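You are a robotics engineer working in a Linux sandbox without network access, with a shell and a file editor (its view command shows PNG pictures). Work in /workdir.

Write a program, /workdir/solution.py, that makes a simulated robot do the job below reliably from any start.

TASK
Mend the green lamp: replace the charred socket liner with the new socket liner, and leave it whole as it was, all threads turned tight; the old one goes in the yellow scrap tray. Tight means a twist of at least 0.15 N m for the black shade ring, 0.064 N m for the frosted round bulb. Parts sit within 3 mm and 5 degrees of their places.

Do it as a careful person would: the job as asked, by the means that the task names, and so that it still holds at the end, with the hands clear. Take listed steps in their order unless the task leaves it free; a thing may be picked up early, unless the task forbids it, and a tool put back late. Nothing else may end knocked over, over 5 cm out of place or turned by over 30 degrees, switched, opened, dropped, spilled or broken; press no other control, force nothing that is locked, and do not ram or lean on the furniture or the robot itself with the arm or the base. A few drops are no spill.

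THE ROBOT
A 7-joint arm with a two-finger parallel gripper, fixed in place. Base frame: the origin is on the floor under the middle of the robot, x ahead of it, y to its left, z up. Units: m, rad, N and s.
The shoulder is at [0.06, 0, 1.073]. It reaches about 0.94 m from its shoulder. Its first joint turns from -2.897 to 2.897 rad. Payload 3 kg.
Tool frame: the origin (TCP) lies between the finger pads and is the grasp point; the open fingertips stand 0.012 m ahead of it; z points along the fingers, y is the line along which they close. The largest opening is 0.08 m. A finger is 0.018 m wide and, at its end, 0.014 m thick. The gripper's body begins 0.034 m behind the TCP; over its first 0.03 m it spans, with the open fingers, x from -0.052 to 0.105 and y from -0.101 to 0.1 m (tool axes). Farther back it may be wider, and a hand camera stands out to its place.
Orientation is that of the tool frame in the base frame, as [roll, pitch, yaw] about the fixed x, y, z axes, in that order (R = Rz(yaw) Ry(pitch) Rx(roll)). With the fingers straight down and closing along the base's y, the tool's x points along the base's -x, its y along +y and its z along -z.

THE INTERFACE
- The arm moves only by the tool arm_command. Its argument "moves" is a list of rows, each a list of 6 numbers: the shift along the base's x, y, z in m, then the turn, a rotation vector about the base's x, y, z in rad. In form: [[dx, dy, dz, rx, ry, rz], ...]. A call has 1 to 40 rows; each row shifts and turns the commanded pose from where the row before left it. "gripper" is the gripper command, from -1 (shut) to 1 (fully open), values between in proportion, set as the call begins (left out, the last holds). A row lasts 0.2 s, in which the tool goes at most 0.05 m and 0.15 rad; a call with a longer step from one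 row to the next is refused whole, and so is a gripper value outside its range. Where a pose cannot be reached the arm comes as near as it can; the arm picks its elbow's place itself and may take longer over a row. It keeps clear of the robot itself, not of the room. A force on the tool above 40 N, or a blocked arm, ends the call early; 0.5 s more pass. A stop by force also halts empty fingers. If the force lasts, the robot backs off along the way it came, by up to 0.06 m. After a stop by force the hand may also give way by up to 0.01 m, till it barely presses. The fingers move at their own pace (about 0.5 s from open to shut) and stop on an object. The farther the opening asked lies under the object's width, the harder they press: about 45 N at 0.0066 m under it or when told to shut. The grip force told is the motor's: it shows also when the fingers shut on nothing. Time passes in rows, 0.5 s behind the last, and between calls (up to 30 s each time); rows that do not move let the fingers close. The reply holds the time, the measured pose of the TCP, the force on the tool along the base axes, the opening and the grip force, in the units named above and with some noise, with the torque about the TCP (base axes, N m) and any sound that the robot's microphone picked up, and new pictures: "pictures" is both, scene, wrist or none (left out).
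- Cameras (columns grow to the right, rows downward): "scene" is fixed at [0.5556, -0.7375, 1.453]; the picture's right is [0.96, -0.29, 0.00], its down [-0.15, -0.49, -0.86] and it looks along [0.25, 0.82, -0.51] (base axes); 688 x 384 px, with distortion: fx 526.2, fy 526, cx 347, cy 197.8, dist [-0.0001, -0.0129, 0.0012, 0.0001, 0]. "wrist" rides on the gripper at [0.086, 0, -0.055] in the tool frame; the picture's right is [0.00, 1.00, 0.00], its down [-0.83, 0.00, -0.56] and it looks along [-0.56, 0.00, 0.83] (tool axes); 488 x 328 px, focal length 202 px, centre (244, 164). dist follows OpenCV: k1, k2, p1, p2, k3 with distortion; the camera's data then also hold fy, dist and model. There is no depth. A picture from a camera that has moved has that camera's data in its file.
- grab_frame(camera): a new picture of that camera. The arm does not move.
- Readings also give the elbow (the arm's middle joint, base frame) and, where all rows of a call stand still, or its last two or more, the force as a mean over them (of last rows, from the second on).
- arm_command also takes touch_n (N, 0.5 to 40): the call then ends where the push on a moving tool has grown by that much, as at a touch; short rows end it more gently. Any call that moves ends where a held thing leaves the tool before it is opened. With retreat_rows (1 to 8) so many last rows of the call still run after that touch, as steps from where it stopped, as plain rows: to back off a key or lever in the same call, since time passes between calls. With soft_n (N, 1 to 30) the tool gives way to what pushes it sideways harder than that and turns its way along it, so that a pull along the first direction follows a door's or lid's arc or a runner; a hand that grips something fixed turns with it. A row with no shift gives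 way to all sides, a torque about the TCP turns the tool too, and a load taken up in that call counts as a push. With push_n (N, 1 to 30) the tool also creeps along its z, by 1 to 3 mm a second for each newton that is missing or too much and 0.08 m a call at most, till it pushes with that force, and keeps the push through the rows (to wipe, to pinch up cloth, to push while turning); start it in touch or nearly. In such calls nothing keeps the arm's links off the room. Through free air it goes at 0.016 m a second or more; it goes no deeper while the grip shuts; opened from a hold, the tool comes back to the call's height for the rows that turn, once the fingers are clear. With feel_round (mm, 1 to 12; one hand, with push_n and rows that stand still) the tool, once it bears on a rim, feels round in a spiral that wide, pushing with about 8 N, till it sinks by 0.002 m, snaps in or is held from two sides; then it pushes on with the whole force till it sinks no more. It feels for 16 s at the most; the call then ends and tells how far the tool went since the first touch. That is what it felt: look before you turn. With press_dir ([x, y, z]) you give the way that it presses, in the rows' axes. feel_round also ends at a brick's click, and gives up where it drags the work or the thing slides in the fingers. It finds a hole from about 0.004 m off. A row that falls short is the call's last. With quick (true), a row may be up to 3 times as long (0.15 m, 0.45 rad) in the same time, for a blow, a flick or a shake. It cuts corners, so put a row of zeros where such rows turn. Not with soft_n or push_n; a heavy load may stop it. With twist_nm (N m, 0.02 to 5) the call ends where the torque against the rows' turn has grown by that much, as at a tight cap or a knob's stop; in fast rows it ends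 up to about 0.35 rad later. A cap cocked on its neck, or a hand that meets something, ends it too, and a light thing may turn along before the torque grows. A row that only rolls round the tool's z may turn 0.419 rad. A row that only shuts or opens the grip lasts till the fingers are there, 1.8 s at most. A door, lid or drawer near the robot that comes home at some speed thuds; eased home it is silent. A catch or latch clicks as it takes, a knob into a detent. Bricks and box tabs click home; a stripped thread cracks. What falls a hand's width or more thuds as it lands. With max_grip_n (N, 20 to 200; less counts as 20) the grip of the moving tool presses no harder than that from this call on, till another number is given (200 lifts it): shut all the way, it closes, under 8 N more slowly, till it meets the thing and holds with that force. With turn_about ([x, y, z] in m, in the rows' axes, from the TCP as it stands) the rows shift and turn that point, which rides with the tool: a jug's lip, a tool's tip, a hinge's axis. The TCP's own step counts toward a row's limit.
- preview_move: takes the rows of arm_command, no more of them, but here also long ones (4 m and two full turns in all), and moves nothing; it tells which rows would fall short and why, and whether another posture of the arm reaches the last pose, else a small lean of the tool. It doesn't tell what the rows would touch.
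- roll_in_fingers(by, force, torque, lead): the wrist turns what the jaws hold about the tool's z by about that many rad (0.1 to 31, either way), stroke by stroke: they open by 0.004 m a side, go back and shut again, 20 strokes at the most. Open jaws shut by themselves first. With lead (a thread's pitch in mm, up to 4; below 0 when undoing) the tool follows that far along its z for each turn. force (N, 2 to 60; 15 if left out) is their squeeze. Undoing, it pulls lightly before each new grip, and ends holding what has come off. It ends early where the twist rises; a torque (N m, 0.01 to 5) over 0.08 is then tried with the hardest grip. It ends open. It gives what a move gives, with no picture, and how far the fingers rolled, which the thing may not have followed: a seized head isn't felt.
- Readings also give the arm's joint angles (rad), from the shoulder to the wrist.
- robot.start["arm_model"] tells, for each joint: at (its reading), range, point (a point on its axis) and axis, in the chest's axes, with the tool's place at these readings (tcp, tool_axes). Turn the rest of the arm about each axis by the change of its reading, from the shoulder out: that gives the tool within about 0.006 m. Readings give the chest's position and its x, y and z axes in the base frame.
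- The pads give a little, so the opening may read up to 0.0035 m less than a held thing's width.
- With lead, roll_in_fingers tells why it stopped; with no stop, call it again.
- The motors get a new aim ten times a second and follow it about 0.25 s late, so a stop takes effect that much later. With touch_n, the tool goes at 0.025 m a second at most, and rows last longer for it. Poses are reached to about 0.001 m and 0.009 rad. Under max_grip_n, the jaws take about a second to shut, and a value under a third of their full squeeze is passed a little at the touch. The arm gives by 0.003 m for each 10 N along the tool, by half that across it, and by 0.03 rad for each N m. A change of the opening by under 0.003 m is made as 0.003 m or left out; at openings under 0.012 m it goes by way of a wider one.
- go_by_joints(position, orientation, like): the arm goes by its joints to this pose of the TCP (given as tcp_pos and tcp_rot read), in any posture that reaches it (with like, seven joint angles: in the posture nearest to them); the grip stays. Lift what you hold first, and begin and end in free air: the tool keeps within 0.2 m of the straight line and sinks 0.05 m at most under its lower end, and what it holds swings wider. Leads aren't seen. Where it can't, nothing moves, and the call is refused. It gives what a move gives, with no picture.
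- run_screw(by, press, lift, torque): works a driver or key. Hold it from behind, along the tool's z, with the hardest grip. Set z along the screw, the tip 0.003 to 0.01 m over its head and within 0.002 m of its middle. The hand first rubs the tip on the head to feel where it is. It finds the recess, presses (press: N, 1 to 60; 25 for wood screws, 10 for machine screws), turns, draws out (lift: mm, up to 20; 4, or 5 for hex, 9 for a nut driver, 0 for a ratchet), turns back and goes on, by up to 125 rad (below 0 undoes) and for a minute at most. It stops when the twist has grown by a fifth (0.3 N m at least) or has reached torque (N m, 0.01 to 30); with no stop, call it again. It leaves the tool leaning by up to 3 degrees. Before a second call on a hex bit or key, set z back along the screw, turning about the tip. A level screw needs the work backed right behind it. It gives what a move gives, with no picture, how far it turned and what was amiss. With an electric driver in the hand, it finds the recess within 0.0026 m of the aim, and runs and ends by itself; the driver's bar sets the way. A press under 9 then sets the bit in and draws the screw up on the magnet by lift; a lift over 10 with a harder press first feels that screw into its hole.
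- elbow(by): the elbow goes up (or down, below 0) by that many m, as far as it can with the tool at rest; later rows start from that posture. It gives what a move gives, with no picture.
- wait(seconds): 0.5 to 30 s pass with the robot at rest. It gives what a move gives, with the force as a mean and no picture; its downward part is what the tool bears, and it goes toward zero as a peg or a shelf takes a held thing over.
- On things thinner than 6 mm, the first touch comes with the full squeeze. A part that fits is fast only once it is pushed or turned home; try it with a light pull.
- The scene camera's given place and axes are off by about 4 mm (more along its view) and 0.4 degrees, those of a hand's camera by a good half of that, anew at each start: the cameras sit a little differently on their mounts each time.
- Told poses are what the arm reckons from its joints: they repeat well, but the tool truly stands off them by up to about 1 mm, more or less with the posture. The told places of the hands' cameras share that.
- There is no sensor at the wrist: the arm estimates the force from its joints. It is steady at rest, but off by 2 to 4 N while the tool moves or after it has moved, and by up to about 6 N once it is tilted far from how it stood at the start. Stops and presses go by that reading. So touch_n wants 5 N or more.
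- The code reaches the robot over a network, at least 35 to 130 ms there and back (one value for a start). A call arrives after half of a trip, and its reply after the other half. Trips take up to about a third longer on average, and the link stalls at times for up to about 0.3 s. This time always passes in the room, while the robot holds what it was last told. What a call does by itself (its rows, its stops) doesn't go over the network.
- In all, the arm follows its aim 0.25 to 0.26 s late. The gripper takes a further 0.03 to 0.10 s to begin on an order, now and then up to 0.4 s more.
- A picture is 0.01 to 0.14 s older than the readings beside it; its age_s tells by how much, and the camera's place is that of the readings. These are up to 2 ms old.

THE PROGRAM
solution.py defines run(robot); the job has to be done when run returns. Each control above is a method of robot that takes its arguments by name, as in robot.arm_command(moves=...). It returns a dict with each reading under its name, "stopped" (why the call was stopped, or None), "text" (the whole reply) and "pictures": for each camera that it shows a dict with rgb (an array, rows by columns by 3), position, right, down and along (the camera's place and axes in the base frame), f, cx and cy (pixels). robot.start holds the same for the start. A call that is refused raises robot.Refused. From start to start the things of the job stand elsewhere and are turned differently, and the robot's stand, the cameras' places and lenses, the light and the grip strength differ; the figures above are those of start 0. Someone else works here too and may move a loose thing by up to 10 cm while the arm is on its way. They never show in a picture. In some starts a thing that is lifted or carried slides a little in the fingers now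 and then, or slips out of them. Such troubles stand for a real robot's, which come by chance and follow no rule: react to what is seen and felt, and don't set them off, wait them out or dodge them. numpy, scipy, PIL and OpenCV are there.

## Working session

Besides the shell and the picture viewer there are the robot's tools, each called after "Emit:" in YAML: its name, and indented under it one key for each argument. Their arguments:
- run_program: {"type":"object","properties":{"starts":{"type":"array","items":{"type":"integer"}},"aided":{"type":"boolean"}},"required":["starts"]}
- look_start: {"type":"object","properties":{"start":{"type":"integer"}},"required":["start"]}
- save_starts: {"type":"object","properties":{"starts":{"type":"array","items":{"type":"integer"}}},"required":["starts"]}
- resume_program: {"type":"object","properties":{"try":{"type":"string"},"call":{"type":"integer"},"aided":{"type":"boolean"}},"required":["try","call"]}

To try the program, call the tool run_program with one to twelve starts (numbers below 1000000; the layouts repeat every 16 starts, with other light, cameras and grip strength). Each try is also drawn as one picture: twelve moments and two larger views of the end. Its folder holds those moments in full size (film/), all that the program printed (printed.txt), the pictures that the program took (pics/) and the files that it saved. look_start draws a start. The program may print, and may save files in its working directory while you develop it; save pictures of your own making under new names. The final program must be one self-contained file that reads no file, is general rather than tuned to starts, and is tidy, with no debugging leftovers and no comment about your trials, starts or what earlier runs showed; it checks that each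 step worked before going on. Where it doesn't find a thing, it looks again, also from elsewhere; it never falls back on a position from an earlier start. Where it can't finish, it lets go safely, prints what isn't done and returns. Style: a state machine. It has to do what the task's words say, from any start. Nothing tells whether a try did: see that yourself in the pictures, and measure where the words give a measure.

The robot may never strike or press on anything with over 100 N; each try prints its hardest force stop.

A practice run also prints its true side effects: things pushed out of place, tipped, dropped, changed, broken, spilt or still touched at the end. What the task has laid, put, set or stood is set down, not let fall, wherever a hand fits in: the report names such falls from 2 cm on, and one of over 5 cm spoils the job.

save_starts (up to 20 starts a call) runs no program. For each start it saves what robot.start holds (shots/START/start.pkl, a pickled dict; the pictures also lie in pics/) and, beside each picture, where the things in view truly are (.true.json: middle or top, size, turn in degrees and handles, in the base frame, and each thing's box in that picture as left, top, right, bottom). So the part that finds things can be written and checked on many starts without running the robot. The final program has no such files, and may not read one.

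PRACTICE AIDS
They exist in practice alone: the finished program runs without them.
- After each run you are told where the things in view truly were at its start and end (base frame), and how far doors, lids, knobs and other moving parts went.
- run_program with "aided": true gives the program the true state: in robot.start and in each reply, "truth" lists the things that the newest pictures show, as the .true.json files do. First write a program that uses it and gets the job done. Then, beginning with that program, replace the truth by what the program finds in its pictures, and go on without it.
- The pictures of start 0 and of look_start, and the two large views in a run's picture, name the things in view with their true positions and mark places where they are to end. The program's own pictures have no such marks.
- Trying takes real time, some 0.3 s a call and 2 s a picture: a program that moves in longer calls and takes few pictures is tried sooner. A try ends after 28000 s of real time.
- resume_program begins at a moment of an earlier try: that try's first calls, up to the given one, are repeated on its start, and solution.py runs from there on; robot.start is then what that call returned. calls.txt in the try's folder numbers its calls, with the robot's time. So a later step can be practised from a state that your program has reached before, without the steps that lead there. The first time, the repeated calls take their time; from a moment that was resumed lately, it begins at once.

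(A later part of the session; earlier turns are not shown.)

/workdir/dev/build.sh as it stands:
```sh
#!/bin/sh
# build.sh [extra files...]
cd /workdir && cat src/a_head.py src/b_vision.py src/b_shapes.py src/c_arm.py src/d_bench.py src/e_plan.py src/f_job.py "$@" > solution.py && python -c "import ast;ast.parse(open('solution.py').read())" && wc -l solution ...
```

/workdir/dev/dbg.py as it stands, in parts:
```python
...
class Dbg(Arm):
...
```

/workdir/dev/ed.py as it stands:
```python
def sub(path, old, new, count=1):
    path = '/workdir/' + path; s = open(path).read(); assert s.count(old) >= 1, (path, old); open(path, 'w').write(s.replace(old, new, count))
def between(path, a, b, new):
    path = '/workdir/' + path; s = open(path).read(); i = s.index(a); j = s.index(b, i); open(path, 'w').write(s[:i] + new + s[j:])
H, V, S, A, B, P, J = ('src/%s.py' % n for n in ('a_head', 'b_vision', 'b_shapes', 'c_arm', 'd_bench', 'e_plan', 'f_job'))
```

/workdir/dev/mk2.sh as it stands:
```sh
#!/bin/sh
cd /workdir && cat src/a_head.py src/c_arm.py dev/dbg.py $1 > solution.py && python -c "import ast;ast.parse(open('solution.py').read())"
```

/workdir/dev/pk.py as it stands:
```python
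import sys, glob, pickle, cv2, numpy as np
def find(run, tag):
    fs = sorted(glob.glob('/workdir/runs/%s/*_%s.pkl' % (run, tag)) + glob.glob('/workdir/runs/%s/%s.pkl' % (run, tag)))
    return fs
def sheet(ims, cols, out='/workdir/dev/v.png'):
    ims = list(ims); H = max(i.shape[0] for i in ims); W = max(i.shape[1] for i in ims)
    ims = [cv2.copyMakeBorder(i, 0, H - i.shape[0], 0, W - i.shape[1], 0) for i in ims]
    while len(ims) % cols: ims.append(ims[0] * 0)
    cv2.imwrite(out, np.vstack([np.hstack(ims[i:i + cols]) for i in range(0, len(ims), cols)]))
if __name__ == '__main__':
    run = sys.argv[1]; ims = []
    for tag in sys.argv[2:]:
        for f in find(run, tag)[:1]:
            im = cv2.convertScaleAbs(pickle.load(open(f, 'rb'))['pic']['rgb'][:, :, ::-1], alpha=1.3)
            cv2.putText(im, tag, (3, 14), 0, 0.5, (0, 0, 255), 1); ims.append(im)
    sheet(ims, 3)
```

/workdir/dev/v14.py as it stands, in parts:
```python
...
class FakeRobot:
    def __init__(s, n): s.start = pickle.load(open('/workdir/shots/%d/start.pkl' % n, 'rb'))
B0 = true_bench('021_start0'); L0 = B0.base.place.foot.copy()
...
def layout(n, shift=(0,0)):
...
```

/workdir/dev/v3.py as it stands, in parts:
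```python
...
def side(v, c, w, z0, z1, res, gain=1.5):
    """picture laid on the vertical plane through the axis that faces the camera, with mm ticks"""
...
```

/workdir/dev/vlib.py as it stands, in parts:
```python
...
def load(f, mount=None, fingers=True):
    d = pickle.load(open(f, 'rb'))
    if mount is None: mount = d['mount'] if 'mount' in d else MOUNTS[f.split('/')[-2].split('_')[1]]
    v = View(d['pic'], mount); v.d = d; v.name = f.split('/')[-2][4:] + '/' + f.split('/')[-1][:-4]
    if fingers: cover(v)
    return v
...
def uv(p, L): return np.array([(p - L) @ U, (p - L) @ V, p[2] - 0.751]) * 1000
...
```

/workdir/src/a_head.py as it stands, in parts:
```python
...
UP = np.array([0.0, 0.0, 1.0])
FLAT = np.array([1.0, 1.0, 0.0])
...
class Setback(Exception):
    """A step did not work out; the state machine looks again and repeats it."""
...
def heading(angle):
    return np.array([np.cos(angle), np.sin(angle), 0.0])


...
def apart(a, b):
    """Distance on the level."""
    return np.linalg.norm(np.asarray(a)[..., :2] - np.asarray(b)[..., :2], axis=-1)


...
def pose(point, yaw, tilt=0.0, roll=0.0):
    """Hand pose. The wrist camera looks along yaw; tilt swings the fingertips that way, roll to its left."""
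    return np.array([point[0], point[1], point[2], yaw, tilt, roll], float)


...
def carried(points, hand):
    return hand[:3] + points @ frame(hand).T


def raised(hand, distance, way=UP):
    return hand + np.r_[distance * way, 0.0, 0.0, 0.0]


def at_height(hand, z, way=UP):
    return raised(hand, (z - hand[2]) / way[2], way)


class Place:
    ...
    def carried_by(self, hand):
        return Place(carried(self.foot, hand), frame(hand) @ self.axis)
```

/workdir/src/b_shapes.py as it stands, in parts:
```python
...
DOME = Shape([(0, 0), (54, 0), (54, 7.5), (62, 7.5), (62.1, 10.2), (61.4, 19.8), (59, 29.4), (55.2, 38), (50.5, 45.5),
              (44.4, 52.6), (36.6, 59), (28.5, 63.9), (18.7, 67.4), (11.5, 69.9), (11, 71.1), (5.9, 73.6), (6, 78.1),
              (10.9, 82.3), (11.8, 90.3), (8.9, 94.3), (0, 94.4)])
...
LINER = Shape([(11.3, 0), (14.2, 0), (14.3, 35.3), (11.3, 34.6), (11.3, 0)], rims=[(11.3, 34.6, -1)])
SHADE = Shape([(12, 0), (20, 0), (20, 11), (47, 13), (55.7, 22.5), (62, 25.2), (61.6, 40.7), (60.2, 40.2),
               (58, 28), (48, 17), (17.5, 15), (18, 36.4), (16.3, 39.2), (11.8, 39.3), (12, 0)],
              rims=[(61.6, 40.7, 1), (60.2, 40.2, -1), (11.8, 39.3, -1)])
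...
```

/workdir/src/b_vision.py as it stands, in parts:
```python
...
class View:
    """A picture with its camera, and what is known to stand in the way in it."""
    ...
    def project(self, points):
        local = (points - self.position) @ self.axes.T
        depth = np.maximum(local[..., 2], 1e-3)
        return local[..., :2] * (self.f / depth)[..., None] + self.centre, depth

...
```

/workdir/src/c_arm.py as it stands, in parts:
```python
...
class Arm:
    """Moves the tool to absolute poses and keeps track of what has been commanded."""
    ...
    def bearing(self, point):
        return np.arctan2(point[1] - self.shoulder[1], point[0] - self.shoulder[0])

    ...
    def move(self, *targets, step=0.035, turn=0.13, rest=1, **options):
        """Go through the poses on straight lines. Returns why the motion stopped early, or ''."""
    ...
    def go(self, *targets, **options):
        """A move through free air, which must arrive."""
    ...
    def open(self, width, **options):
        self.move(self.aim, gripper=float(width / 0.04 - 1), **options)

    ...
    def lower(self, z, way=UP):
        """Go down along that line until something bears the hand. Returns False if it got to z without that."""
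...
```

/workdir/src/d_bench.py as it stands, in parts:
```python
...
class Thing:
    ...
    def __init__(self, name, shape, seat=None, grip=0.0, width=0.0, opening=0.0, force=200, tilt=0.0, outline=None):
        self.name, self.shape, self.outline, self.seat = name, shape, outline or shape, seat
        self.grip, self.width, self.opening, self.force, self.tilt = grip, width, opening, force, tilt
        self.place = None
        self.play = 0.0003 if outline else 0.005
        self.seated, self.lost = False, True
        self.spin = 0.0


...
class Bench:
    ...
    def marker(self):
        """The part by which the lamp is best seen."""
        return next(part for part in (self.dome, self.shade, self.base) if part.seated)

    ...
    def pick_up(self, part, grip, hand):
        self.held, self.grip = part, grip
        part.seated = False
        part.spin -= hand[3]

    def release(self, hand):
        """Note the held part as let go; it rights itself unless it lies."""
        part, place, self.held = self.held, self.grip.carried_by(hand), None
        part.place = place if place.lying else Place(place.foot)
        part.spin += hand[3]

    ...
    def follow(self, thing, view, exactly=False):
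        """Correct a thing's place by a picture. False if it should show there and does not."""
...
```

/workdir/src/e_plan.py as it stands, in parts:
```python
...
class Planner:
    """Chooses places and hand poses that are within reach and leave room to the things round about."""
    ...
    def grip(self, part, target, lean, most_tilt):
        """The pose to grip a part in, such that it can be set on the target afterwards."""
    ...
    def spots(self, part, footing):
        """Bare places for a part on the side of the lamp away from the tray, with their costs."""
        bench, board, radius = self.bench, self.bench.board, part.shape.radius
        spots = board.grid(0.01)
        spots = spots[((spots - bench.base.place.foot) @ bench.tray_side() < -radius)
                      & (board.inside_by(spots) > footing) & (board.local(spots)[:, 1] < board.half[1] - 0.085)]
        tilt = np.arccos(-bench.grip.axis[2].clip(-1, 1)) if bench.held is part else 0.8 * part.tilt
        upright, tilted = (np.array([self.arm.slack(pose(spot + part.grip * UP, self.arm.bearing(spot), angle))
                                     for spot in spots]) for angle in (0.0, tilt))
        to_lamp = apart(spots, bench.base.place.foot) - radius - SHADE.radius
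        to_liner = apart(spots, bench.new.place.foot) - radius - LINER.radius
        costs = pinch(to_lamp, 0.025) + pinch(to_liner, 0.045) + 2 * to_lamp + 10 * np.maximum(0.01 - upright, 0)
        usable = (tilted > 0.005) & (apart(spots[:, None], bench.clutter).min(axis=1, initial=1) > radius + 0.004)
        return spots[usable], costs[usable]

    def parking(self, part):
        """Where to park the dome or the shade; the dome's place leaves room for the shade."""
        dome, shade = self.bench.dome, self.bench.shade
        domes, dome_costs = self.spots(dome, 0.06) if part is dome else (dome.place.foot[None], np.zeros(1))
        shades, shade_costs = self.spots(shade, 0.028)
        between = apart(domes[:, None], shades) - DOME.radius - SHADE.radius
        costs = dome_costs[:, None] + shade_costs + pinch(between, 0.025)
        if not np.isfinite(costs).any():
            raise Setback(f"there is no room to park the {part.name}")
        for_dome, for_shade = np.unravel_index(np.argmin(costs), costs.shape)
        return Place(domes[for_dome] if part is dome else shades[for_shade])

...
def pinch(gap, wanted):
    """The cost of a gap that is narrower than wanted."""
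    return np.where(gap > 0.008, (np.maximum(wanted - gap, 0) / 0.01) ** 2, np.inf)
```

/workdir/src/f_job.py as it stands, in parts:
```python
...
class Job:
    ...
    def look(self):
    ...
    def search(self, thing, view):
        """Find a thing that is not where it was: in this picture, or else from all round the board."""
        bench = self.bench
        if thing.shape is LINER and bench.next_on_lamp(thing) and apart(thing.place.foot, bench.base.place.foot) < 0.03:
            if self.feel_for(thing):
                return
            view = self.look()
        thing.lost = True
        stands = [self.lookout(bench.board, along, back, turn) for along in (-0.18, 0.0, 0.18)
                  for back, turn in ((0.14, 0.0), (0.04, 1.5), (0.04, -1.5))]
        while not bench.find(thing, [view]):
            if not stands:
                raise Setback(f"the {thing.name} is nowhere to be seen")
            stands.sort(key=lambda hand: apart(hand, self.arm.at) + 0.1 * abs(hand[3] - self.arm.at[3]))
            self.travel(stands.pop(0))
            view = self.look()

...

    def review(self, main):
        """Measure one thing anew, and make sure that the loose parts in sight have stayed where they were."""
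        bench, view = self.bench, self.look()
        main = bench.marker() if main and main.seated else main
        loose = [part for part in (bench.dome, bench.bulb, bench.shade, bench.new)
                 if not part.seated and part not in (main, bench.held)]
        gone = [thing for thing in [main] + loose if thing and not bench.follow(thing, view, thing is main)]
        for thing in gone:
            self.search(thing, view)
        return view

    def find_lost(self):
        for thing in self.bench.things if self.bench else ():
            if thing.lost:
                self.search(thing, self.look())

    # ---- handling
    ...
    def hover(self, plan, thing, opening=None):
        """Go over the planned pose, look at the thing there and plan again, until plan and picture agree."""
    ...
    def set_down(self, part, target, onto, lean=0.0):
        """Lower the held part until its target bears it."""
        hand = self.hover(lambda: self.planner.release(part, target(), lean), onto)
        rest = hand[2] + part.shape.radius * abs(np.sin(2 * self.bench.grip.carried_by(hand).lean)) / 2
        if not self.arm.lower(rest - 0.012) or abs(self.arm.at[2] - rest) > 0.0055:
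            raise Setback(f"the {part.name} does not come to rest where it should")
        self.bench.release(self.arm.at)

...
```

Emit:
resume_program:
  try: "048_start57"
  call: 59
  aided: true

```text
start 57: the program ran to its end; ended at 251 s after 28 calls; force stops 0; side effects: none; picture: runs/063_start57/film.png
truly, at the start (base frame, m): new socket liner middle [0.462, 0.572, 0.768], turned 55.0 degrees; green enamel shade middle [0.636, 0.438, 0.831], turned -45.0 degrees; opal lamp dome middle [0.636, 0.438, 0.886], turned -45.0 degrees; yellow scrap tray top [0.783, 0.277, 0.755], turned 45.0 degrees
truly, at the end (base frame, m): new socket liner middle [0.431, 0.573, 0.768], turned 42.0 degrees; green enamel shade middle [0.486, 0.68, 0.777], turned -97.0 degrees; opal lamp dome middle [0.599, 0.582, 0.798], turned -45.0 degrees; brass socket shell middle [0.486, 0.68, 0.77], turned -97.0 degrees; black shade ring middle [0.486, 0.68, 0.772], turned -97.0 degrees; frosted round bulb middle [0.699, 0.339, 0.789], turned 135.0 degrees; charred socket liner middle [0.636, 0.438, 0.822], turned -45.0 degrees; yellow scrap tray top [0.783, 0.277, 0.755], turned 45.0 degrees; lamp repair board middle [0.682, 0.499, 0.754], turned -45.0 degrees; green lamp base middle [0.636, 0.438, 0.795], turned -45.0 degrees; brown lamp plug middle [0.781, 0.424, 0.758], turned 45.0 degrees; brown lamp cord middle [0.826, 0.407, 0.754]
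CASE {'run': '048_start57', 'look': 17, 'slips': [0.15]}
LANDED brass socket shell [-0.187  0.006  0.03 ] tilt 31 hand [-0.153  0.033]
t=192 Trying to pull the shell off, with shade and ring: a move was stopped: the held thing left the tool (emulated)
t=212 shade_off searched shade: [0.553 0.57  0.864] -> [0.52  0.576 0.765] lean 0.57
t=226 shade_off searched new liner: [0.462 0.573 0.75 ] -> [0.433 0.573 0.752] lean 0.00
The lamp is mended, and the charred liner is in the scrap tray.
t=251 calls 28 pics 6
```

Emit:
resume_program:
  try: "048_start57"
  call: 59
  aided: true

```text
start 57: the program ran to its end; ended at 254 s after 25 calls; force stops 0; side effects: none; picture: runs/064_start57/film.png
truly, at the start (base frame, m): new socket liner middle [0.462, 0.572, 0.768], turned 55.0 degrees; green enamel shade middle [0.636, 0.438, 0.831], turned -45.0 degrees; opal lamp dome middle [0.636, 0.438, 0.886], turned -45.0 degrees; yellow scrap tray top [0.783, 0.277, 0.755], turned 45.0 degrees
truly, at the end (base frame, m): new socket liner middle [0.462, 0.572, 0.768], turned 55.0 degrees; green enamel shade middle [0.668, 0.486, 0.799], turned -88.0 degrees; opal lamp dome middle [0.598, 0.582, 0.798], turned -45.0 degrees; brass socket shell middle [0.665, 0.483, 0.794], turned -88.0 degrees; frosted round bulb middle [0.699, 0.339, 0.789], turned 135.0 degrees; charred socket liner middle [0.636, 0.438, 0.822], turned -52.0 degrees; yellow scrap tray top [0.783, 0.277, 0.755], turned 45.0 degrees; green lamp base middle [0.636, 0.438, 0.795], turned -45.0 degrees; lamp repair board middle [0.682, 0.499, 0.754], turned -45.0 degrees
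CASE {'run': '048_start57', 'look': 17, 'slips': [0.03]}
LANDED brass socket shell [-0.012  0.052  0.043] tilt 50 hand [-0.035  0.008]
t=191 Trying to pull the shell off, with shade and ring: a move was stopped: the held thing left the tool (emulated)
t=231 shade_off searched shade: [0.618 0.468 0.864] -> [0.654 0.474 0.78 ] lean 0.86
t=231 Trying to pull the shell off, with shade and ring: there is no way to grip the shade
t=241 Trying to pull the shell off, with shade and ring: there is no way to grip the shade
t=244 Trying to pull the shell off, with shade and ring: there is no way to grip the shade
t=247 Trying to pull the shell off, with shade and ring: there is no way to grip the shade
t=250 Trying to pull the shell off, with shade and ring: there is no way to grip the shade
Not done: pull the shell off, with shade and ring; put the charred liner in the scrap tray; fit the new liner; put the shell back, with shade and ring; press the shell home and tighten the ring; screw the bulb in tight; put the dome back; check the lamp and the tray
t=254 calls 25 pics 3
```

```bash
cd /workdir && python - <<'E'
import sys; sys.path.insert(0,'dev')
from ed import *
between(J, '    def review(', '    def find_lost', '''    def review(self, main):
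        """Measure one thing anew, and make sure that the loose parts in sight have stayed where they were.
        One that a search finds in its old place only shows badly from here; it is not searched for again."""
        bench, view = self.bench, self.look()
        main = bench.marker() if main and main.seated else main
        loose = [part for part in (bench.dome, bench.bulb, bench.shade, bench.new)
                 if not part.seated and part not in (main, bench.held)]
        gone = [thing for thing in [main] + loose if thing and not bench.follow(thing, view, thing is main)]
        for thing in gone:
            if not thing.confirmed:
                believed = thing.place.foot
                self.search(thing, view)
                thing.confirmed = np.linalg.norm(thing.place.foot - believed) < 0.008
        return view

''')
sub(B, "        self.seated, self.lost = False, True\n        self.spin", "        self.seated, self.lost, self.confirmed = False, True, False\n        self.spin")
sub(B, "        part.seated = False\n        part.spin -=", "        part.seated = part.confirmed = False\n        part.spin -=")
sub(J, "        thing.lost = True\n        stands", "        thing.lost, thing.confirmed = True, False\n        stands")
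sub(P, "self.spots(dome, 0.06)", "self.spots(dome, 0.04)")
sub(P, '''"""Where to park the dome or the shade; the dome's place leaves room for the shade."""
        dome, shade = self.bench.dome, self.bench.shade''', '''"""Where to park the dome or the shade. The dome's place leaves room for the shade, and a free way to it."""
        dome, shade, lamp = self.bench.dome, self.bench.shade, self.bench.base.place.foot''')
sub(P, '''        costs = dome_costs[:, None] + shade_costs + pinch(between, 0.025)
''', '''        costs = (dome_costs[:, None] + shade_costs + pinch(between, 0.025)
                 + 30 * overlap(domes[:, None], lamp, shades, DOME.radius + SHADE.radius)
                 + 20 * overlap(self.bench.new.place.foot, lamp, shades, LINER.radius + SHADE.radius))
''')
sub(P, '''        costs = pinch(to_lamp, 0.025) + pinch(to_liner, 0.045) + 2 * to_lamp + 10 * np.maximum(0.01 - upright, 0)
''', '''        costs = (pinch(to_lamp, 0.025) + pinch(to_liner, 0.045) + 2 * to_lamp + 10 * np.maximum(0.01 - upright, 0)
                 + 20 * overlap(spots, bench.base.place.foot, bench.new.place.foot, radius + LINER.radius))
''')
open('/workdir/' + P, 'a').write('''

def overlap(points, start, end, reach):
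    """By how much something that is carried from start to end would pass over things at these points."""
    line = (end - start) * FLAT
    share = ((points - start) * line).sum(axis=-1, keepdims=True) / (line ** 2).sum(axis=-1, keepdims=True)
    return np.maximum(reach - apart(points, start + share.clip(0, 1) * line), 0)
''')
E
cat > dev/v21.py <<'E'
from v14 import *
import v14, io, contextlib
tiles = []
for n in range(1000, 1016):
    arm = Arm(FakeRobot(n)); B, L = layout(n); P = Planner(arm, B); arm.aim = pose(L + 0.25 * UP, arm.bearing(L))
    im = np.full((300, 460, 3), 255, np.uint8); px = lambda p: (int(360 + uv(p, L)[0]), int(220 - uv(p, L)[1]))
    cv2.rectangle(im, (30, -5), (460, 295), (200, 150, 100), 1)
    d = P.parking(B.dome); B.dome.place = d; B.dome.seated = False; s = P.parking(B.shade)
    for p, r, c in ((L, 57, (0, 100, 0)), (d.foot, 62, (150, 150, 150)), (s.foot, 62, (0, 200, 0)), (B.new.place.foot, 14, (0, 100, 200))): cv2.circle(im, px(p), r, c, 2); cv2.line(im, px(p), px(L), c)
    cv2.putText(im, '%d r=%.2f' % (n % 16, apart(L, arm.shoulder)), (35, 20), 0, .6, (0, 0, 0)); tiles.append(im)
cv2.imwrite('v.png', np.vstack([np.hstack(tiles[i:i + 4]) for i in range(0, 16, 4)]))
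E
cd dev && python v21.py
```

```text
(no output)
```

View /workdir/dev/v.png

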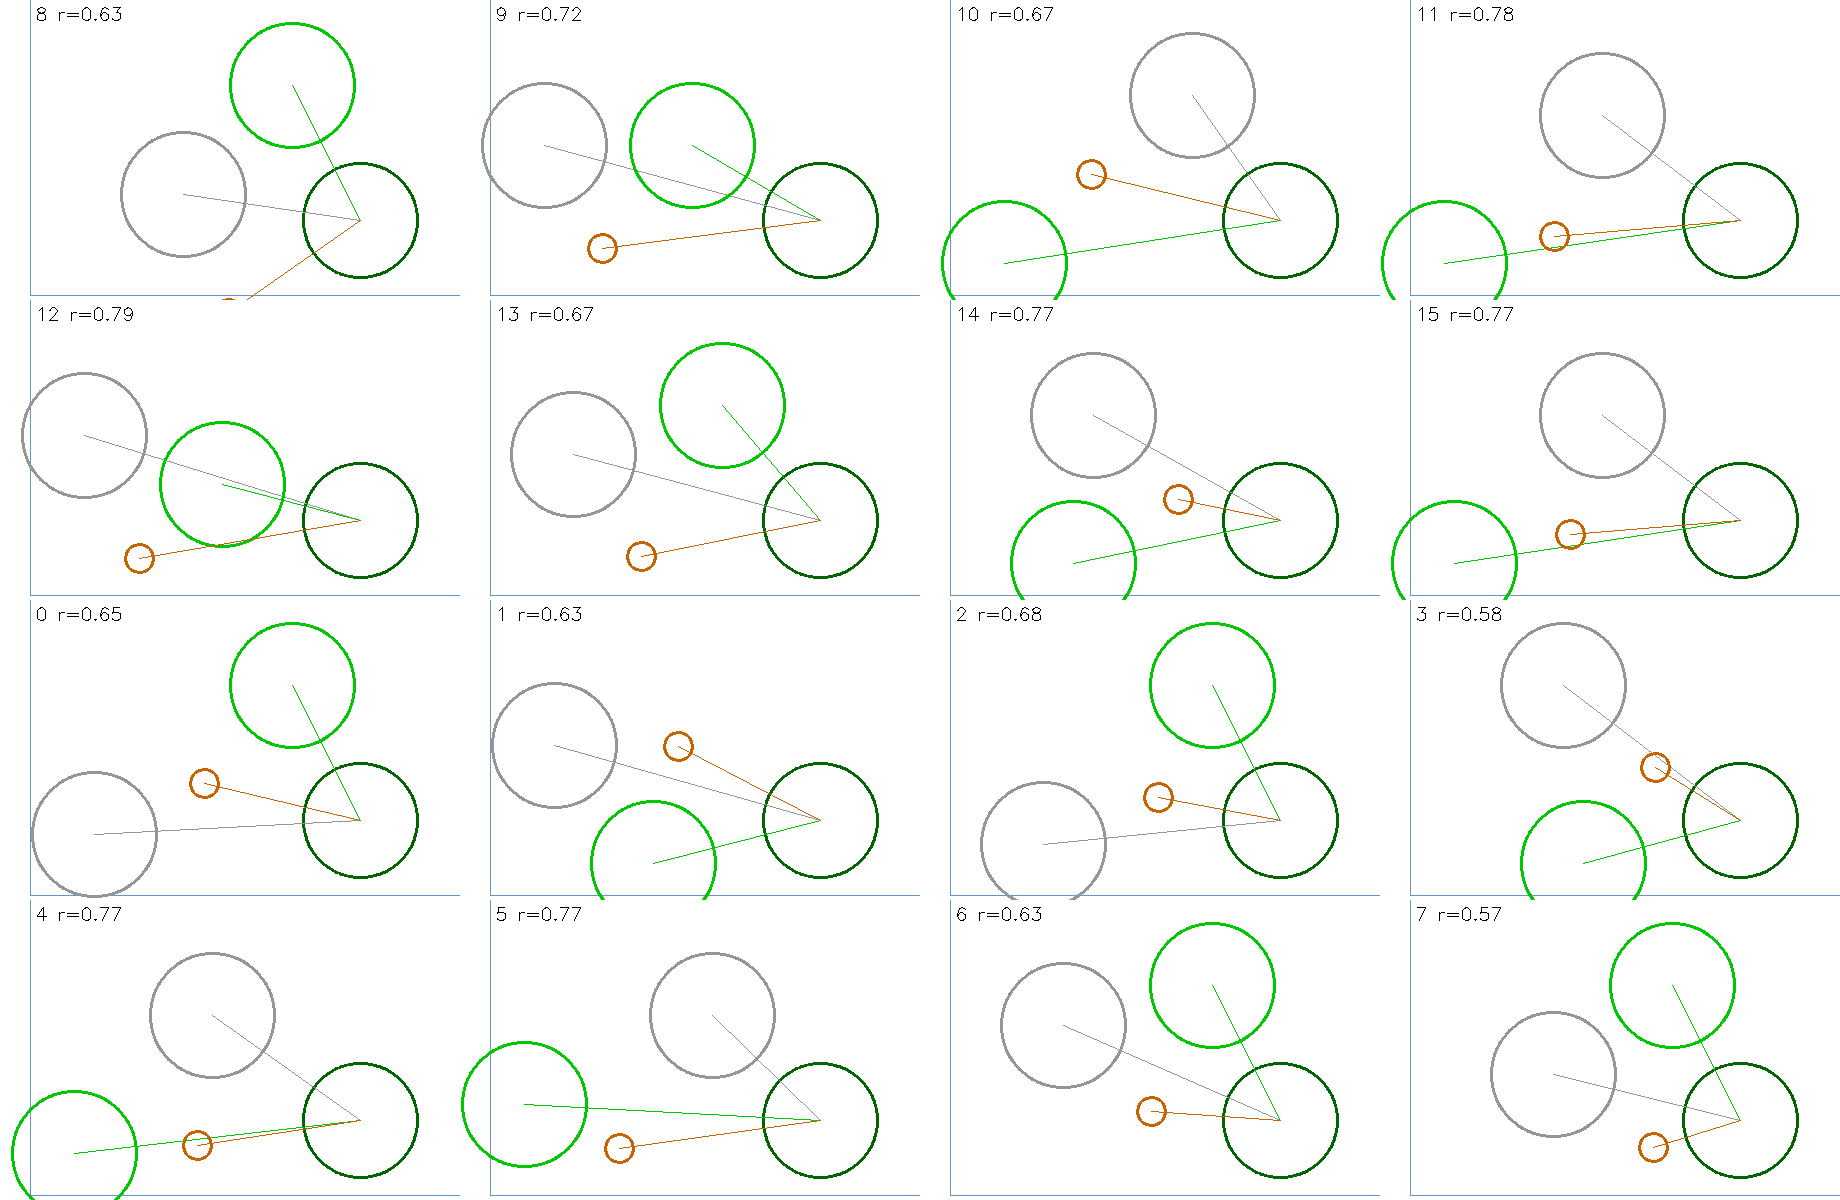

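```bash
cd /workdir && python - <<'E'
import sys; sys.path.insert(0,'dev')
from ed import *
between(J, '    def set_down(', '    def withdraw', '''    def set_down(self, part, target, onto, lean=0.0):
        """Lower the held part until its target bears it. If it stops on a rim, try again a little to each side."""
        arm = self.arm
        hand = self.hover(lambda: self.planner.release(part, target(), lean), onto)
        rest = hand[2] + part.shape.radius * abs(np.sin(2 * self.bench.grip.carried_by(hand).lean)) / 2
        asides = [raised(hand, 0.0013, heading(hand[3] + k * np.pi / 3)) for k in (0, 1, -1, 2, -2, 3)]
        borne = arm.lower(rest - 0.012)
        while borne and arm.at[2] > rest + 0.0055 and asides:
            z = arm.at[2] + 0.004
            arm.go(at_height(arm.aim, z), at_height(asides.pop(0), z))
            borne = arm.lower(rest - 0.012)
        if not borne or abs(arm.at[2] - rest) > 0.0055:
            raise Setback(f"the {part.name} does not come to rest where it should")
        self.bench.release(arm.at)

''')
import json
q = [dict(run='048_start52', look=25)]
q += [dict(run='048_start57', look=21, slips=[d]) for d in (0.008,0.03,0.06,0.09,0.12,0.15,0.18)]
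json.dump(q, open('/workdir/dev/queue.json','w'))
E
sh dev/build.sh dev/hook.py dev/resume.py
```

```text
1448 solution.py
```

Emit:
resume_program:
  try: "048_start52"
  call: 89
  aided: true

```text
start 52: the program ran to its end; ended at 260 s after 8 calls; force stops 0; side effects: none; picture: runs/065_start52/film.png
truly, at the start (base frame, m): new socket liner middle [0.504, 0.606, 0.768], turned -11.0 degrees; green enamel shade middle [0.636, 0.509, 0.831], turned -45.0 degrees; opal lamp dome middle [0.636, 0.509, 0.886], turned -45.0 degrees; yellow scrap tray top [0.783, 0.348, 0.755], turned 45.0 degrees
truly, at the end (base frame, m): new socket liner middle [0.636, 0.509, 0.822], turned -14.0 degrees; green enamel shade middle [0.417, 0.694, 0.777], turned -45.0 degrees; opal lamp dome middle [0.62, 0.658, 0.798], turned -48.0 degrees; brass socket shell middle [0.417, 0.694, 0.77], turned -45.0 degrees; black shade ring middle [0.417, 0.694, 0.772], turned -45.0 degrees; frosted round bulb middle [0.7, 0.411, 0.789], turned 143.0 degrees; charred socket liner middle [0.783, 0.349, 0.772], turned -45.0 degrees; yellow scrap tray top [0.784, 0.348, 0.755], turned 45.0 degrees; green lamp base middle [0.636, 0.509, 0.795], turned -45.0 degrees; lamp repair board middle [0.682, 0.569, 0.754], turned -45.0 degrees; brown lamp plug middle [0.781, 0.495, 0.758], turned 45.0 degrees; brown lamp cord middle [0.826, 0.478, 0.754]; yellow scrap tray middle [0.784, 0.348, 0.762], turned -45.0 degrees
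CASE {'run': '048_start52', 'look': 25}
The lamp is mended, and the charred liner is in the scrap tray.
t=259 calls 8 pics 2
```

Emit:
resume_program:
  try: "048_start57"
  call: 74
  aided: true

```text
start 57: the program ran to its end; ended at 269 s after 35 calls; force stops 0; side effects: lp burnt was dropped, not set down; picture: runs/066_start57/film.png
truly, at the start (base frame, m): new socket liner middle [0.462, 0.572, 0.768], turned 55.0 degrees; green enamel shade middle [0.636, 0.438, 0.831], turned -45.0 degrees; opal lamp dome middle [0.636, 0.438, 0.886], turned -45.0 degrees; yellow scrap tray top [0.783, 0.277, 0.755], turned 45.0 degrees
truly, at the end (base frame, m): new socket liner middle [0.462, 0.572, 0.768], turned 55.0 degrees; green enamel shade middle [0.471, 0.695, 0.777], turned -45.0 degrees; opal lamp dome middle [0.598, 0.582, 0.798], turned -45.0 degrees; brass socket shell middle [0.471, 0.695, 0.77], turned -45.0 degrees; black shade ring middle [0.471, 0.695, 0.772], turned -44.0 degrees; frosted round bulb middle [0.699, 0.339, 0.789], turned 135.0 degrees; charred socket liner middle [0.725, 0.37, 0.768], turned -53.0 degrees; yellow scrap tray top [0.783, 0.277, 0.755], turned 45.0 degrees; green lamp base middle [0.636, 0.438, 0.795], turned -45.0 degrees; lamp repair board middle [0.682, 0.499, 0.754], turned -45.0 degrees; brown lamp plug middle [0.781, 0.424, 0.758], turned 45.0 degrees; brown lamp cord middle [0.826, 0.407, 0.754]; yellow scrap tray middle [0.783, 0.277, 0.762], turned -45.0 degrees
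CASE {'run': '048_start57', 'look': 21, 'slips': [0.008]}
LANDED charred socket liner [0.111 0.014 0.017] tilt 0 hand [ 0.013 -0.001]
t=222 Trying to put the charred liner in the scrap tray: a move was stopped: the held thing left the tool (emulated)
t=244 old_liner_out searched charred liner: [0.645 0.429 0.859] -> [0.727 0.369 0.749] lean 0.00
t=244 Trying to put the charred liner in the scrap tray: there is no way to grip the charred liner
t=251 Trying to put the charred liner in the scrap tray: there is no way to grip the charred liner
t=256 Trying to put the charred liner in the scrap tray: there is no way to grip the charred liner
t=260 Trying to put the charred liner in the scrap tray: there is no way to grip the charred liner
t=263 Trying to put the charred liner in the scrap tray: there is no way to grip the charred liner
Not done: put the charred liner in the scrap tray; fit the new liner; put the shell back, with shade and ring; press the shell home and tighten the ring; screw the bulb in tight; put the dome back; check the lamp and the tray
t=269 calls 35 pics 3
```

Emit:
resume_program:
  try: "048_start57"
  call: 74
  aided: true

```text
start 57: the program ran to its end; ended at 259 s after 22 calls; force stops 0; side effects: lp burnt was dropped, not set down; picture: runs/067_start57/film.png
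truly, at the start (base frame, m): new socket liner middle [0.462, 0.572, 0.768], turned 55.0 degrees; green enamel shade middle [0.636, 0.438, 0.831], turned -45.0 degrees; opal lamp dome middle [0.636, 0.438, 0.886], turned -45.0 degrees; yellow scrap tray top [0.783, 0.277, 0.755], turned 45.0 degrees
truly, at the end (base frame, m): new socket liner middle [0.462, 0.572, 0.768], turned 55.0 degrees; green enamel shade middle [0.471, 0.695, 0.777], turned -45.0 degrees; opal lamp dome middle [0.598, 0.582, 0.798], turned -45.0 degrees; brass socket shell middle [0.471, 0.695, 0.77], turned -45.0 degrees; black shade ring middle [0.471, 0.695, 0.772], turned -44.0 degrees; frosted round bulb middle [0.699, 0.339, 0.789], turned 135.0 degrees; charred socket liner middle [0.752, 0.419, 0.765], turned -140.0 degrees; yellow scrap tray top [0.783, 0.277, 0.755], turned 45.0 degrees; green lamp base middle [0.636, 0.438, 0.795], turned -45.0 degrees; lamp repair board middle [0.682, 0.499, 0.754], turned -45.0 degrees; brown lamp plug middle [0.781, 0.424, 0.758], turned 45.0 degrees; brown lamp cord middle [0.826, 0.407, 0.754]; yellow scrap tray middle [0.783, 0.277, 0.762], turned -45.0 degrees
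CASE {'run': '048_start57', 'look': 21, 'slips': [0.03]}
LANDED charred socket liner [0.096 0.068 0.014] tilt 90 hand [ 0.035 -0.002]
t=222 Trying to put the charred liner in the scrap tray: a move was stopped: the held thing left the tool (emulated)
t=227 old_liner_out searched charred liner: [0.661 0.413 0.86 ] -> [0.763 0.407 0.765] lean 1.55
t=227 Trying to put the charred liner in the scrap tray: there is no way to grip the charred liner
t=240 Trying to put the charred liner in the scrap tray: there is no way to grip the charred liner
t=244 Trying to put the charred liner in the scrap tray: there is no way to grip the charred liner
t=249 Trying to put the charred liner in the scrap tray: there is no way to grip the charred liner
t=253 Trying to put the charred liner in the scrap tray: there is no way to grip the charred liner
Not done: put the charred liner in the scrap tray; fit the new liner; put the shell back, with shade and ring; press the shell home and tighten the ring; screw the bulb in tight; put the dome back; check the lamp and the tray
t=259 calls 22 pics 1
```

Emit:
resume_program:
  try: "048_start57"
  call: 74
  aided: true

```text
start 57: the program ran to its end; ended at 253 s after 22 calls; force stops 0; side effects: lp burnt was dropped, not set down; picture: runs/068_start57/film.png
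truly, at the start (base frame, m): new socket liner middle [0.462, 0.572, 0.768], turned 55.0 degrees; green enamel shade middle [0.636, 0.438, 0.831], turned -45.0 degrees; opal lamp dome middle [0.636, 0.438, 0.886], turned -45.0 degrees; yellow scrap tray top [0.783, 0.277, 0.755], turned 45.0 degrees
truly, at the end (base frame, m): new socket liner middle [0.462, 0.572, 0.768], turned 55.0 degrees; green enamel shade middle [0.471, 0.695, 0.777], turned -45.0 degrees; opal lamp dome middle [0.598, 0.582, 0.798], turned -45.0 degrees; brass socket shell middle [0.471, 0.695, 0.77], turned -45.0 degrees; black shade ring middle [0.471, 0.695, 0.772], turned -44.0 degrees; frosted round bulb middle [0.699, 0.339, 0.789], turned 135.0 degrees; charred socket liner middle [0.743, 0.429, 0.765], turned 49.0 degrees; yellow scrap tray top [0.783, 0.277, 0.755], turned 45.0 degrees; green lamp base middle [0.636, 0.438, 0.795], turned -45.0 degrees; brown lamp plug middle [0.781, 0.424, 0.758], turned 45.0 degrees; lamp repair board middle [0.682, 0.499, 0.754], turned -45.0 degrees; yellow scrap tray middle [0.783, 0.277, 0.762], turned -45.0 degrees; brown lamp cord middle [0.826, 0.407, 0.754]
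CASE {'run': '048_start57', 'look': 21, 'slips': [0.06]}
LANDED charred socket liner [0.082 0.068 0.014] tilt 90 hand [ 0.065 -0.004]
t=222 Trying to put the charred liner in the scrap tray: a move was stopped: the held thing left the tool (emulated)
t=227 old_liner_out searched charred liner: [0.68  0.39  0.859] -> [0.756 0.418 0.766] lean 1.56
t=227 Trying to put the charred liner in the scrap tray: there is no way to grip the charred liner
t=237 Trying to put the charred liner in the scrap tray: there is no way to grip the charred liner
t=240 Trying to put the charred liner in the scrap tray: there is no way to grip the charred liner
t=244 Trying to put the charred liner in the scrap tray: there is no way to grip the charred liner
t=248 Trying to put the charred liner in the scrap tray: there is no way to grip the charred liner
Not done: put the charred liner in the scrap tray; fit the new liner; put the shell back, with shade and ring; press the shell home and tighten the ring; screw the bulb in tight; put the dome back; check the lamp and the tray
t=253 calls 22 pics 1
```

Emit:
resume_program:
  try: "048_start57"
  call: 74
  aided: true

```text
start 57: the program ran to its end; ended at 251 s after 22 calls; force stops 0; side effects: lp burnt was dropped, not set down; picture: runs/069_start57/film.png
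truly, at the start (base frame, m): new socket liner middle [0.462, 0.572, 0.768], turned 55.0 degrees; green enamel shade middle [0.636, 0.438, 0.831], turned -45.0 degrees; opal lamp dome middle [0.636, 0.438, 0.886], turned -45.0 degrees; yellow scrap tray top [0.783, 0.277, 0.755], turned 45.0 degrees
truly, at the end (base frame, m): new socket liner middle [0.462, 0.572, 0.768], turned 55.0 degrees; green enamel shade middle [0.471, 0.695, 0.777], turned -45.0 degrees; opal lamp dome middle [0.598, 0.582, 0.798], turned -45.0 degrees; brass socket shell middle [0.471, 0.695, 0.77], turned -45.0 degrees; black shade ring middle [0.471, 0.695, 0.772], turned -44.0 degrees; frosted round bulb middle [0.699, 0.339, 0.789], turned 135.0 degrees; charred socket liner middle [0.695, 0.388, 0.768], turned -53.0 degrees; yellow scrap tray top [0.783, 0.277, 0.755], turned 45.0 degrees; green lamp base middle [0.636, 0.438, 0.795], turned -45.0 degrees; brown lamp plug middle [0.781, 0.424, 0.758], turned 45.0 degrees; yellow scrap tray middle [0.783, 0.277, 0.762], turned -45.0 degrees; brown lamp cord middle [0.826, 0.407, 0.754]; lamp repair board middle [0.682, 0.499, 0.754], turned -45.0 degrees
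CASE {'run': '048_start57', 'look': 21, 'slips': [0.09]}
LANDED charred socket liner [0.077 0.005 0.017] tilt 0 hand [ 0.096 -0.005]
t=222 Trying to put the charred liner in the scrap tray: a move was stopped: the held thing left the tool (emulated)
t=227 old_liner_out searched charred liner: [0.701 0.368 0.86 ] -> [0.695 0.389 0.75 ] lean 0.00
t=227 Trying to put the charred liner in the scrap tray: there is no way to grip the charred liner
t=234 Trying to put the charred liner in the scrap tray: there is no way to grip the charred liner
t=237 Trying to put the charred liner in the scrap tray: there is no way to grip the charred liner
t=241 Trying to put the charred liner in the scrap tray: there is no way to grip the charred liner
t=245 Trying to put the charred liner in the scrap tray: there is no way to grip the charred liner
Not done: put the charred liner in the scrap tray; fit the new liner; put the shell back, with shade and ring; press the shell home and tighten the ring; screw the bulb in tight; put the dome back; check the lamp and the tray
t=250 calls 22 pics 1
```

Emit:
resume_program:
  try: "048_start57"
  call: 74
  aided: true

```text
start 57: the program ran to its end; ended at 260 s after 23 calls; force stops 0; side effects: lp burnt was dropped, not set down; picture: runs/070_start57/film.png
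truly, at the start (base frame, m): new socket liner middle [0.462, 0.572, 0.768], turned 55.0 degrees; green enamel shade middle [0.636, 0.438, 0.831], turned -45.0 degrees; opal lamp dome middle [0.636, 0.438, 0.886], turned -45.0 degrees; yellow scrap tray top [0.783, 0.277, 0.755], turned 45.0 degrees
truly, at the end (base frame, m): new socket liner middle [0.462, 0.572, 0.768], turned 55.0 degrees; green enamel shade middle [0.471, 0.695, 0.777], turned -45.0 degrees; opal lamp dome middle [0.598, 0.582, 0.798], turned -45.0 degrees; brass socket shell middle [0.471, 0.695, 0.77], turned -45.0 degrees; black shade ring middle [0.471, 0.695, 0.772], turned -44.0 degrees; frosted round bulb middle [0.7, 0.339, 0.789], turned 136.0 degrees; charred socket liner middle [0.739, 0.362, 0.765], turned -59.0 degrees; yellow scrap tray top [0.783, 0.277, 0.755], turned 45.0 degrees; yellow scrap tray middle [0.783, 0.277, 0.762], turned -45.0 degrees; brown lamp plug middle [0.781, 0.424, 0.758], turned 45.0 degrees; brown lamp cord middle [0.826, 0.407, 0.754]; green lamp base middle [0.636, 0.438, 0.795], turned -45.0 degrees; lamp repair board middle [0.682, 0.499, 0.754], turned -45.0 degrees
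CASE {'run': '048_start57', 'look': 21, 'slips': [0.12]}
LANDED charred socket liner [0.127 0.018 0.014] tilt 90 hand [ 0.125 -0.006]
t=223 Trying to put the charred liner in the scrap tray: a move was stopped: the held thing left the tool (emulated)
t=235 old_liner_out searched charred liner: [0.721 0.346 0.86 ] -> [0.754 0.371 0.764] lean 1.56
t=235 Trying to put the charred liner in the scrap tray: there is no way to grip the charred liner
t=242 Trying to put the charred liner in the scrap tray: there is no way to grip the charred liner
t=246 Trying to put the charred liner in the scrap tray: there is no way to grip the charred liner
t=251 Trying to put the charred liner in the scrap tray: there is no way to grip the charred liner
t=254 Trying to put the charred liner in the scrap tray: there is no way to grip the charred liner
Not done: put the charred liner in the scrap tray; fit the new liner; put the shell back, with shade and ring; press the shell home and tighten the ring; screw the bulb in tight; put the dome back; check the lamp and the tray
t=260 calls 23 pics 2
```

Emit:
resume_program:
  try: "048_start57"
  call: 74
  aided: true

```text
start 57: the program ran to its end; ended at 250 s after 22 calls; force stops 0; side effects: lp burnt was dropped, not set down; picture: runs/071_start57/film.png
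truly, at the start (base frame, m): new socket liner middle [0.462, 0.572, 0.768], turned 55.0 degrees; green enamel shade middle [0.636, 0.438, 0.831], turned -45.0 degrees; opal lamp dome middle [0.636, 0.438, 0.886], turned -45.0 degrees; yellow scrap tray top [0.783, 0.277, 0.755], turned 45.0 degrees
truly, at the end (base frame, m): new socket liner middle [0.462, 0.572, 0.768], turned 55.0 degrees; green enamel shade middle [0.471, 0.695, 0.777], turned -45.0 degrees; opal lamp dome middle [0.598, 0.582, 0.798], turned -45.0 degrees; brass socket shell middle [0.471, 0.695, 0.77], turned -45.0 degrees; black shade ring middle [0.471, 0.695, 0.772], turned -44.0 degrees; frosted round bulb middle [0.699, 0.339, 0.789], turned 135.0 degrees; charred socket liner middle [0.737, 0.327, 0.768], turned -44.0 degrees; yellow scrap tray top [0.783, 0.277, 0.755], turned 45.0 degrees; yellow scrap tray middle [0.783, 0.277, 0.762], turned -45.0 degrees; brown lamp plug middle [0.781, 0.424, 0.758], turned 45.0 degrees; brown lamp cord middle [0.826, 0.407, 0.754]; green lamp base middle [0.636, 0.438, 0.795], turned -45.0 degrees; lamp repair board middle [0.682, 0.499, 0.754], turned -45.0 degrees
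CASE {'run': '048_start57', 'look': 21, 'slips': [0.15]}
LANDED charred socket liner [ 0.15  -0.008  0.017] tilt 0 hand [ 0.155 -0.008]
t=223 Trying to put the charred liner in the scrap tray: a move was stopped: the held thing left the tool (emulated)
t=227 old_liner_out searched charred liner: [0.741 0.323 0.86 ] -> [0.738 0.327 0.748] lean 0.00
t=227 Trying to put the charred liner in the scrap tray: there is no way to grip the charred liner
t=234 Trying to put the charred liner in the scrap tray: there is no way to grip the charred liner
t=238 Trying to put the charred liner in the scrap tray: there is no way to grip the charred liner
t=241 Trying to put the charred liner in the scrap tray: there is no way to grip the charred liner
t=245 Trying to put the charred liner in the scrap tray: there is no way to grip the charred liner
Not done: put the charred liner in the scrap tray; fit the new liner; put the shell back, with shade and ring; press the shell home and tighten the ring; screw the bulb in tight; put the dome back; check the lamp and the tray
t=250 calls 22 pics 1
```

Emit:
resume_program:
  try: "048_start57"
  call: 74
  aided: true

```text
start 57: the program ran to its end; ended at 228 s after 10 calls; force stops 0; side effects: lp burnt was dropped, not set down; picture: runs/072_start57/film.png
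truly, at the start (base frame, m): new socket liner middle [0.462, 0.572, 0.768], turned 55.0 degrees; green enamel shade middle [0.636, 0.438, 0.831], turned -45.0 degrees; opal lamp dome middle [0.636, 0.438, 0.886], turned -45.0 degrees; yellow scrap tray top [0.783, 0.277, 0.755], turned 45.0 degrees
truly, at the end (base frame, m): new socket liner middle [0.462, 0.572, 0.768], turned 55.0 degrees; green enamel shade middle [0.471, 0.695, 0.777], turned -45.0 degrees; opal lamp dome middle [0.598, 0.582, 0.798], turned -45.0 degrees; brass socket shell middle [0.471, 0.695, 0.77], turned -45.0 degrees; black shade ring middle [0.471, 0.695, 0.772], turned -44.0 degrees; frosted round bulb middle [0.699, 0.339, 0.789], turned 135.0 degrees; charred socket liner middle [0.783, 0.28, 0.769], turned 45.0 degrees; yellow scrap tray top [0.783, 0.277, 0.755], turned 45.0 degrees; yellow scrap tray middle [0.783, 0.277, 0.762], turned -45.0 degrees; brown lamp plug middle [0.781, 0.424, 0.758], turned 45.0 degrees; brown lamp cord middle [0.826, 0.407, 0.754]; green lamp base middle [0.636, 0.438, 0.795], turned -45.0 degrees; lamp repair board middle [0.682, 0.499, 0.754], turned -45.0 degrees; lamp leaflet middle [1.109, 0.113, 0.873], turned -63.0 degrees
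CASE {'run': '048_start57', 'look': 21, 'slips': [0.18]}
LANDED charred socket liner [ 0.216 -0.009  0.018] tilt 90 hand [ 0.186 -0.009]
t=223 Trying to put the charred liner in the scrap tray: a move was stopped: the held thing left the tool (emulated)
t=228 old_liner_out searched charred liner: [0.762 0.301 0.86 ] -> [0.796 0.268 0.768] lean 1.53
The lamp is mended, and the charred liner is in the scrap tray.
t=228 calls 10 pics 1
```

```bash
cd /workdir && cat > dev/e31.py <<'E'
def run(robot):
    a = Dbg(robot); c = robot.start['pictures']['scene']
    p = np.array(c['position']) + 0.52 * np.array(c['along']) - 0.06 * UP; print(p)
    look = np.arctan2(c['along'][1], c['along'][0]); out = []
    for yaw, tilt in ((look - np.pi / 2, 0), (look - np.pi, 0), (look - np.pi, 0.8), (look, 0), (look - np.pi / 2, 0.0)):
        roll = -0.53 if abs(yaw - look + np.pi / 2) < 0.1 and not out else 0
        a.move(pose(p, yaw, tilt, roll), rest=3, gripper=-0.1); out.append((a.at.copy(), a.width, robot.grab_frame(camera='scene')['pictures']['scene']))
    pickle.dump(out, open('hand.pkl', 'wb'))
E
sh dev/mk2.sh dev/e31.py
```

```text
(no output)
```

Emit:
run_program:
  starts: [0]
  aided: true

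```text
start 0: the program ran to its end; ended at 20 s after 10 calls; force stops 0; side effects: none; picture: runs/073_start0/film.png
truly, at the start (base frame, m): new socket liner middle [0.552, 0.433, 0.768], turned 11.0 degrees; green enamel shade middle [0.636, 0.297, 0.831], turned -45.0 degrees; opal lamp dome middle [0.636, 0.297, 0.886], turned -45.0 degrees; yellow scrap tray top [0.784, 0.136, 0.755], turned 45.0 degrees; yellow scrap tray middle [0.784, 0.136, 0.762], turned -45.0 degrees
truly, at the end (base frame, m): new socket liner middle [0.552, 0.433, 0.768], turned 11.0 degrees; green enamel shade middle [0.636, 0.297, 0.831], turned -45.0 degrees; opal lamp dome middle [0.636, 0.297, 0.886], turned -45.0 degrees; yellow scrap tray top [0.784, 0.136, 0.755], turned 45.0 degrees
[ 0.686536 -0.309384  1.128528]
```

```bash
cd /workdir && ls runs/073_start0 && cat > dev/v22.py <<'E'
from vlib import *
out = pickle.load(open('/workdir/runs/073_start0/hand.pkl', 'rb')); tiles = []
boxes = [((-0.032, 0.032), (-0.101, 0.101), (-0.09, -0.034)), ((0.032, 0.105), (-0.022, 0.022), (-0.08, -0.034)), ((-0.052, -0.032), (-0.045, 0.045), (-0.08, -0.034))]
for at, w, pic in out[:4]:
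    v = View(pic); c = v.project(at[:3] + 0.06 * UP)[0]; k = 2.6; lo = c - 140
    im = cv2.warpAffine(cv2.convertScaleAbs(pic['rgb'][:, :, ::-1], alpha=1.3), np.array([[k, 0, -lo[0] * k], [0, k, -lo[1] * k]]), (728, 600), flags=cv2.INTER_CUBIC)
    for b, col in zip(boxes, ((0, 255, 0), (255, 0, 0), (0, 0, 255))):
        P_ = np.array(list(product(*b))); px = ((v.project(carried(P_, at))[0] - lo) * k).astype(int)
        for i in range(8):
            for j in range(i):
                if bin(i ^ j).count('1') == 1: cv2.line(im, tuple(px[i].tolist()), tuple(px[j].tolist()), col, 1, cv2.LINE_AA)
    tiles.append(im)
cv2.imwrite('v.png', np.vstack([np.hstack(tiles[:2]), np.hstack(tiles[2:])]))
E
cd dev && python v22.py
```

```text
calls.txt
film
film.png
hand.pkl
pics
printed.txt
solution.py
```

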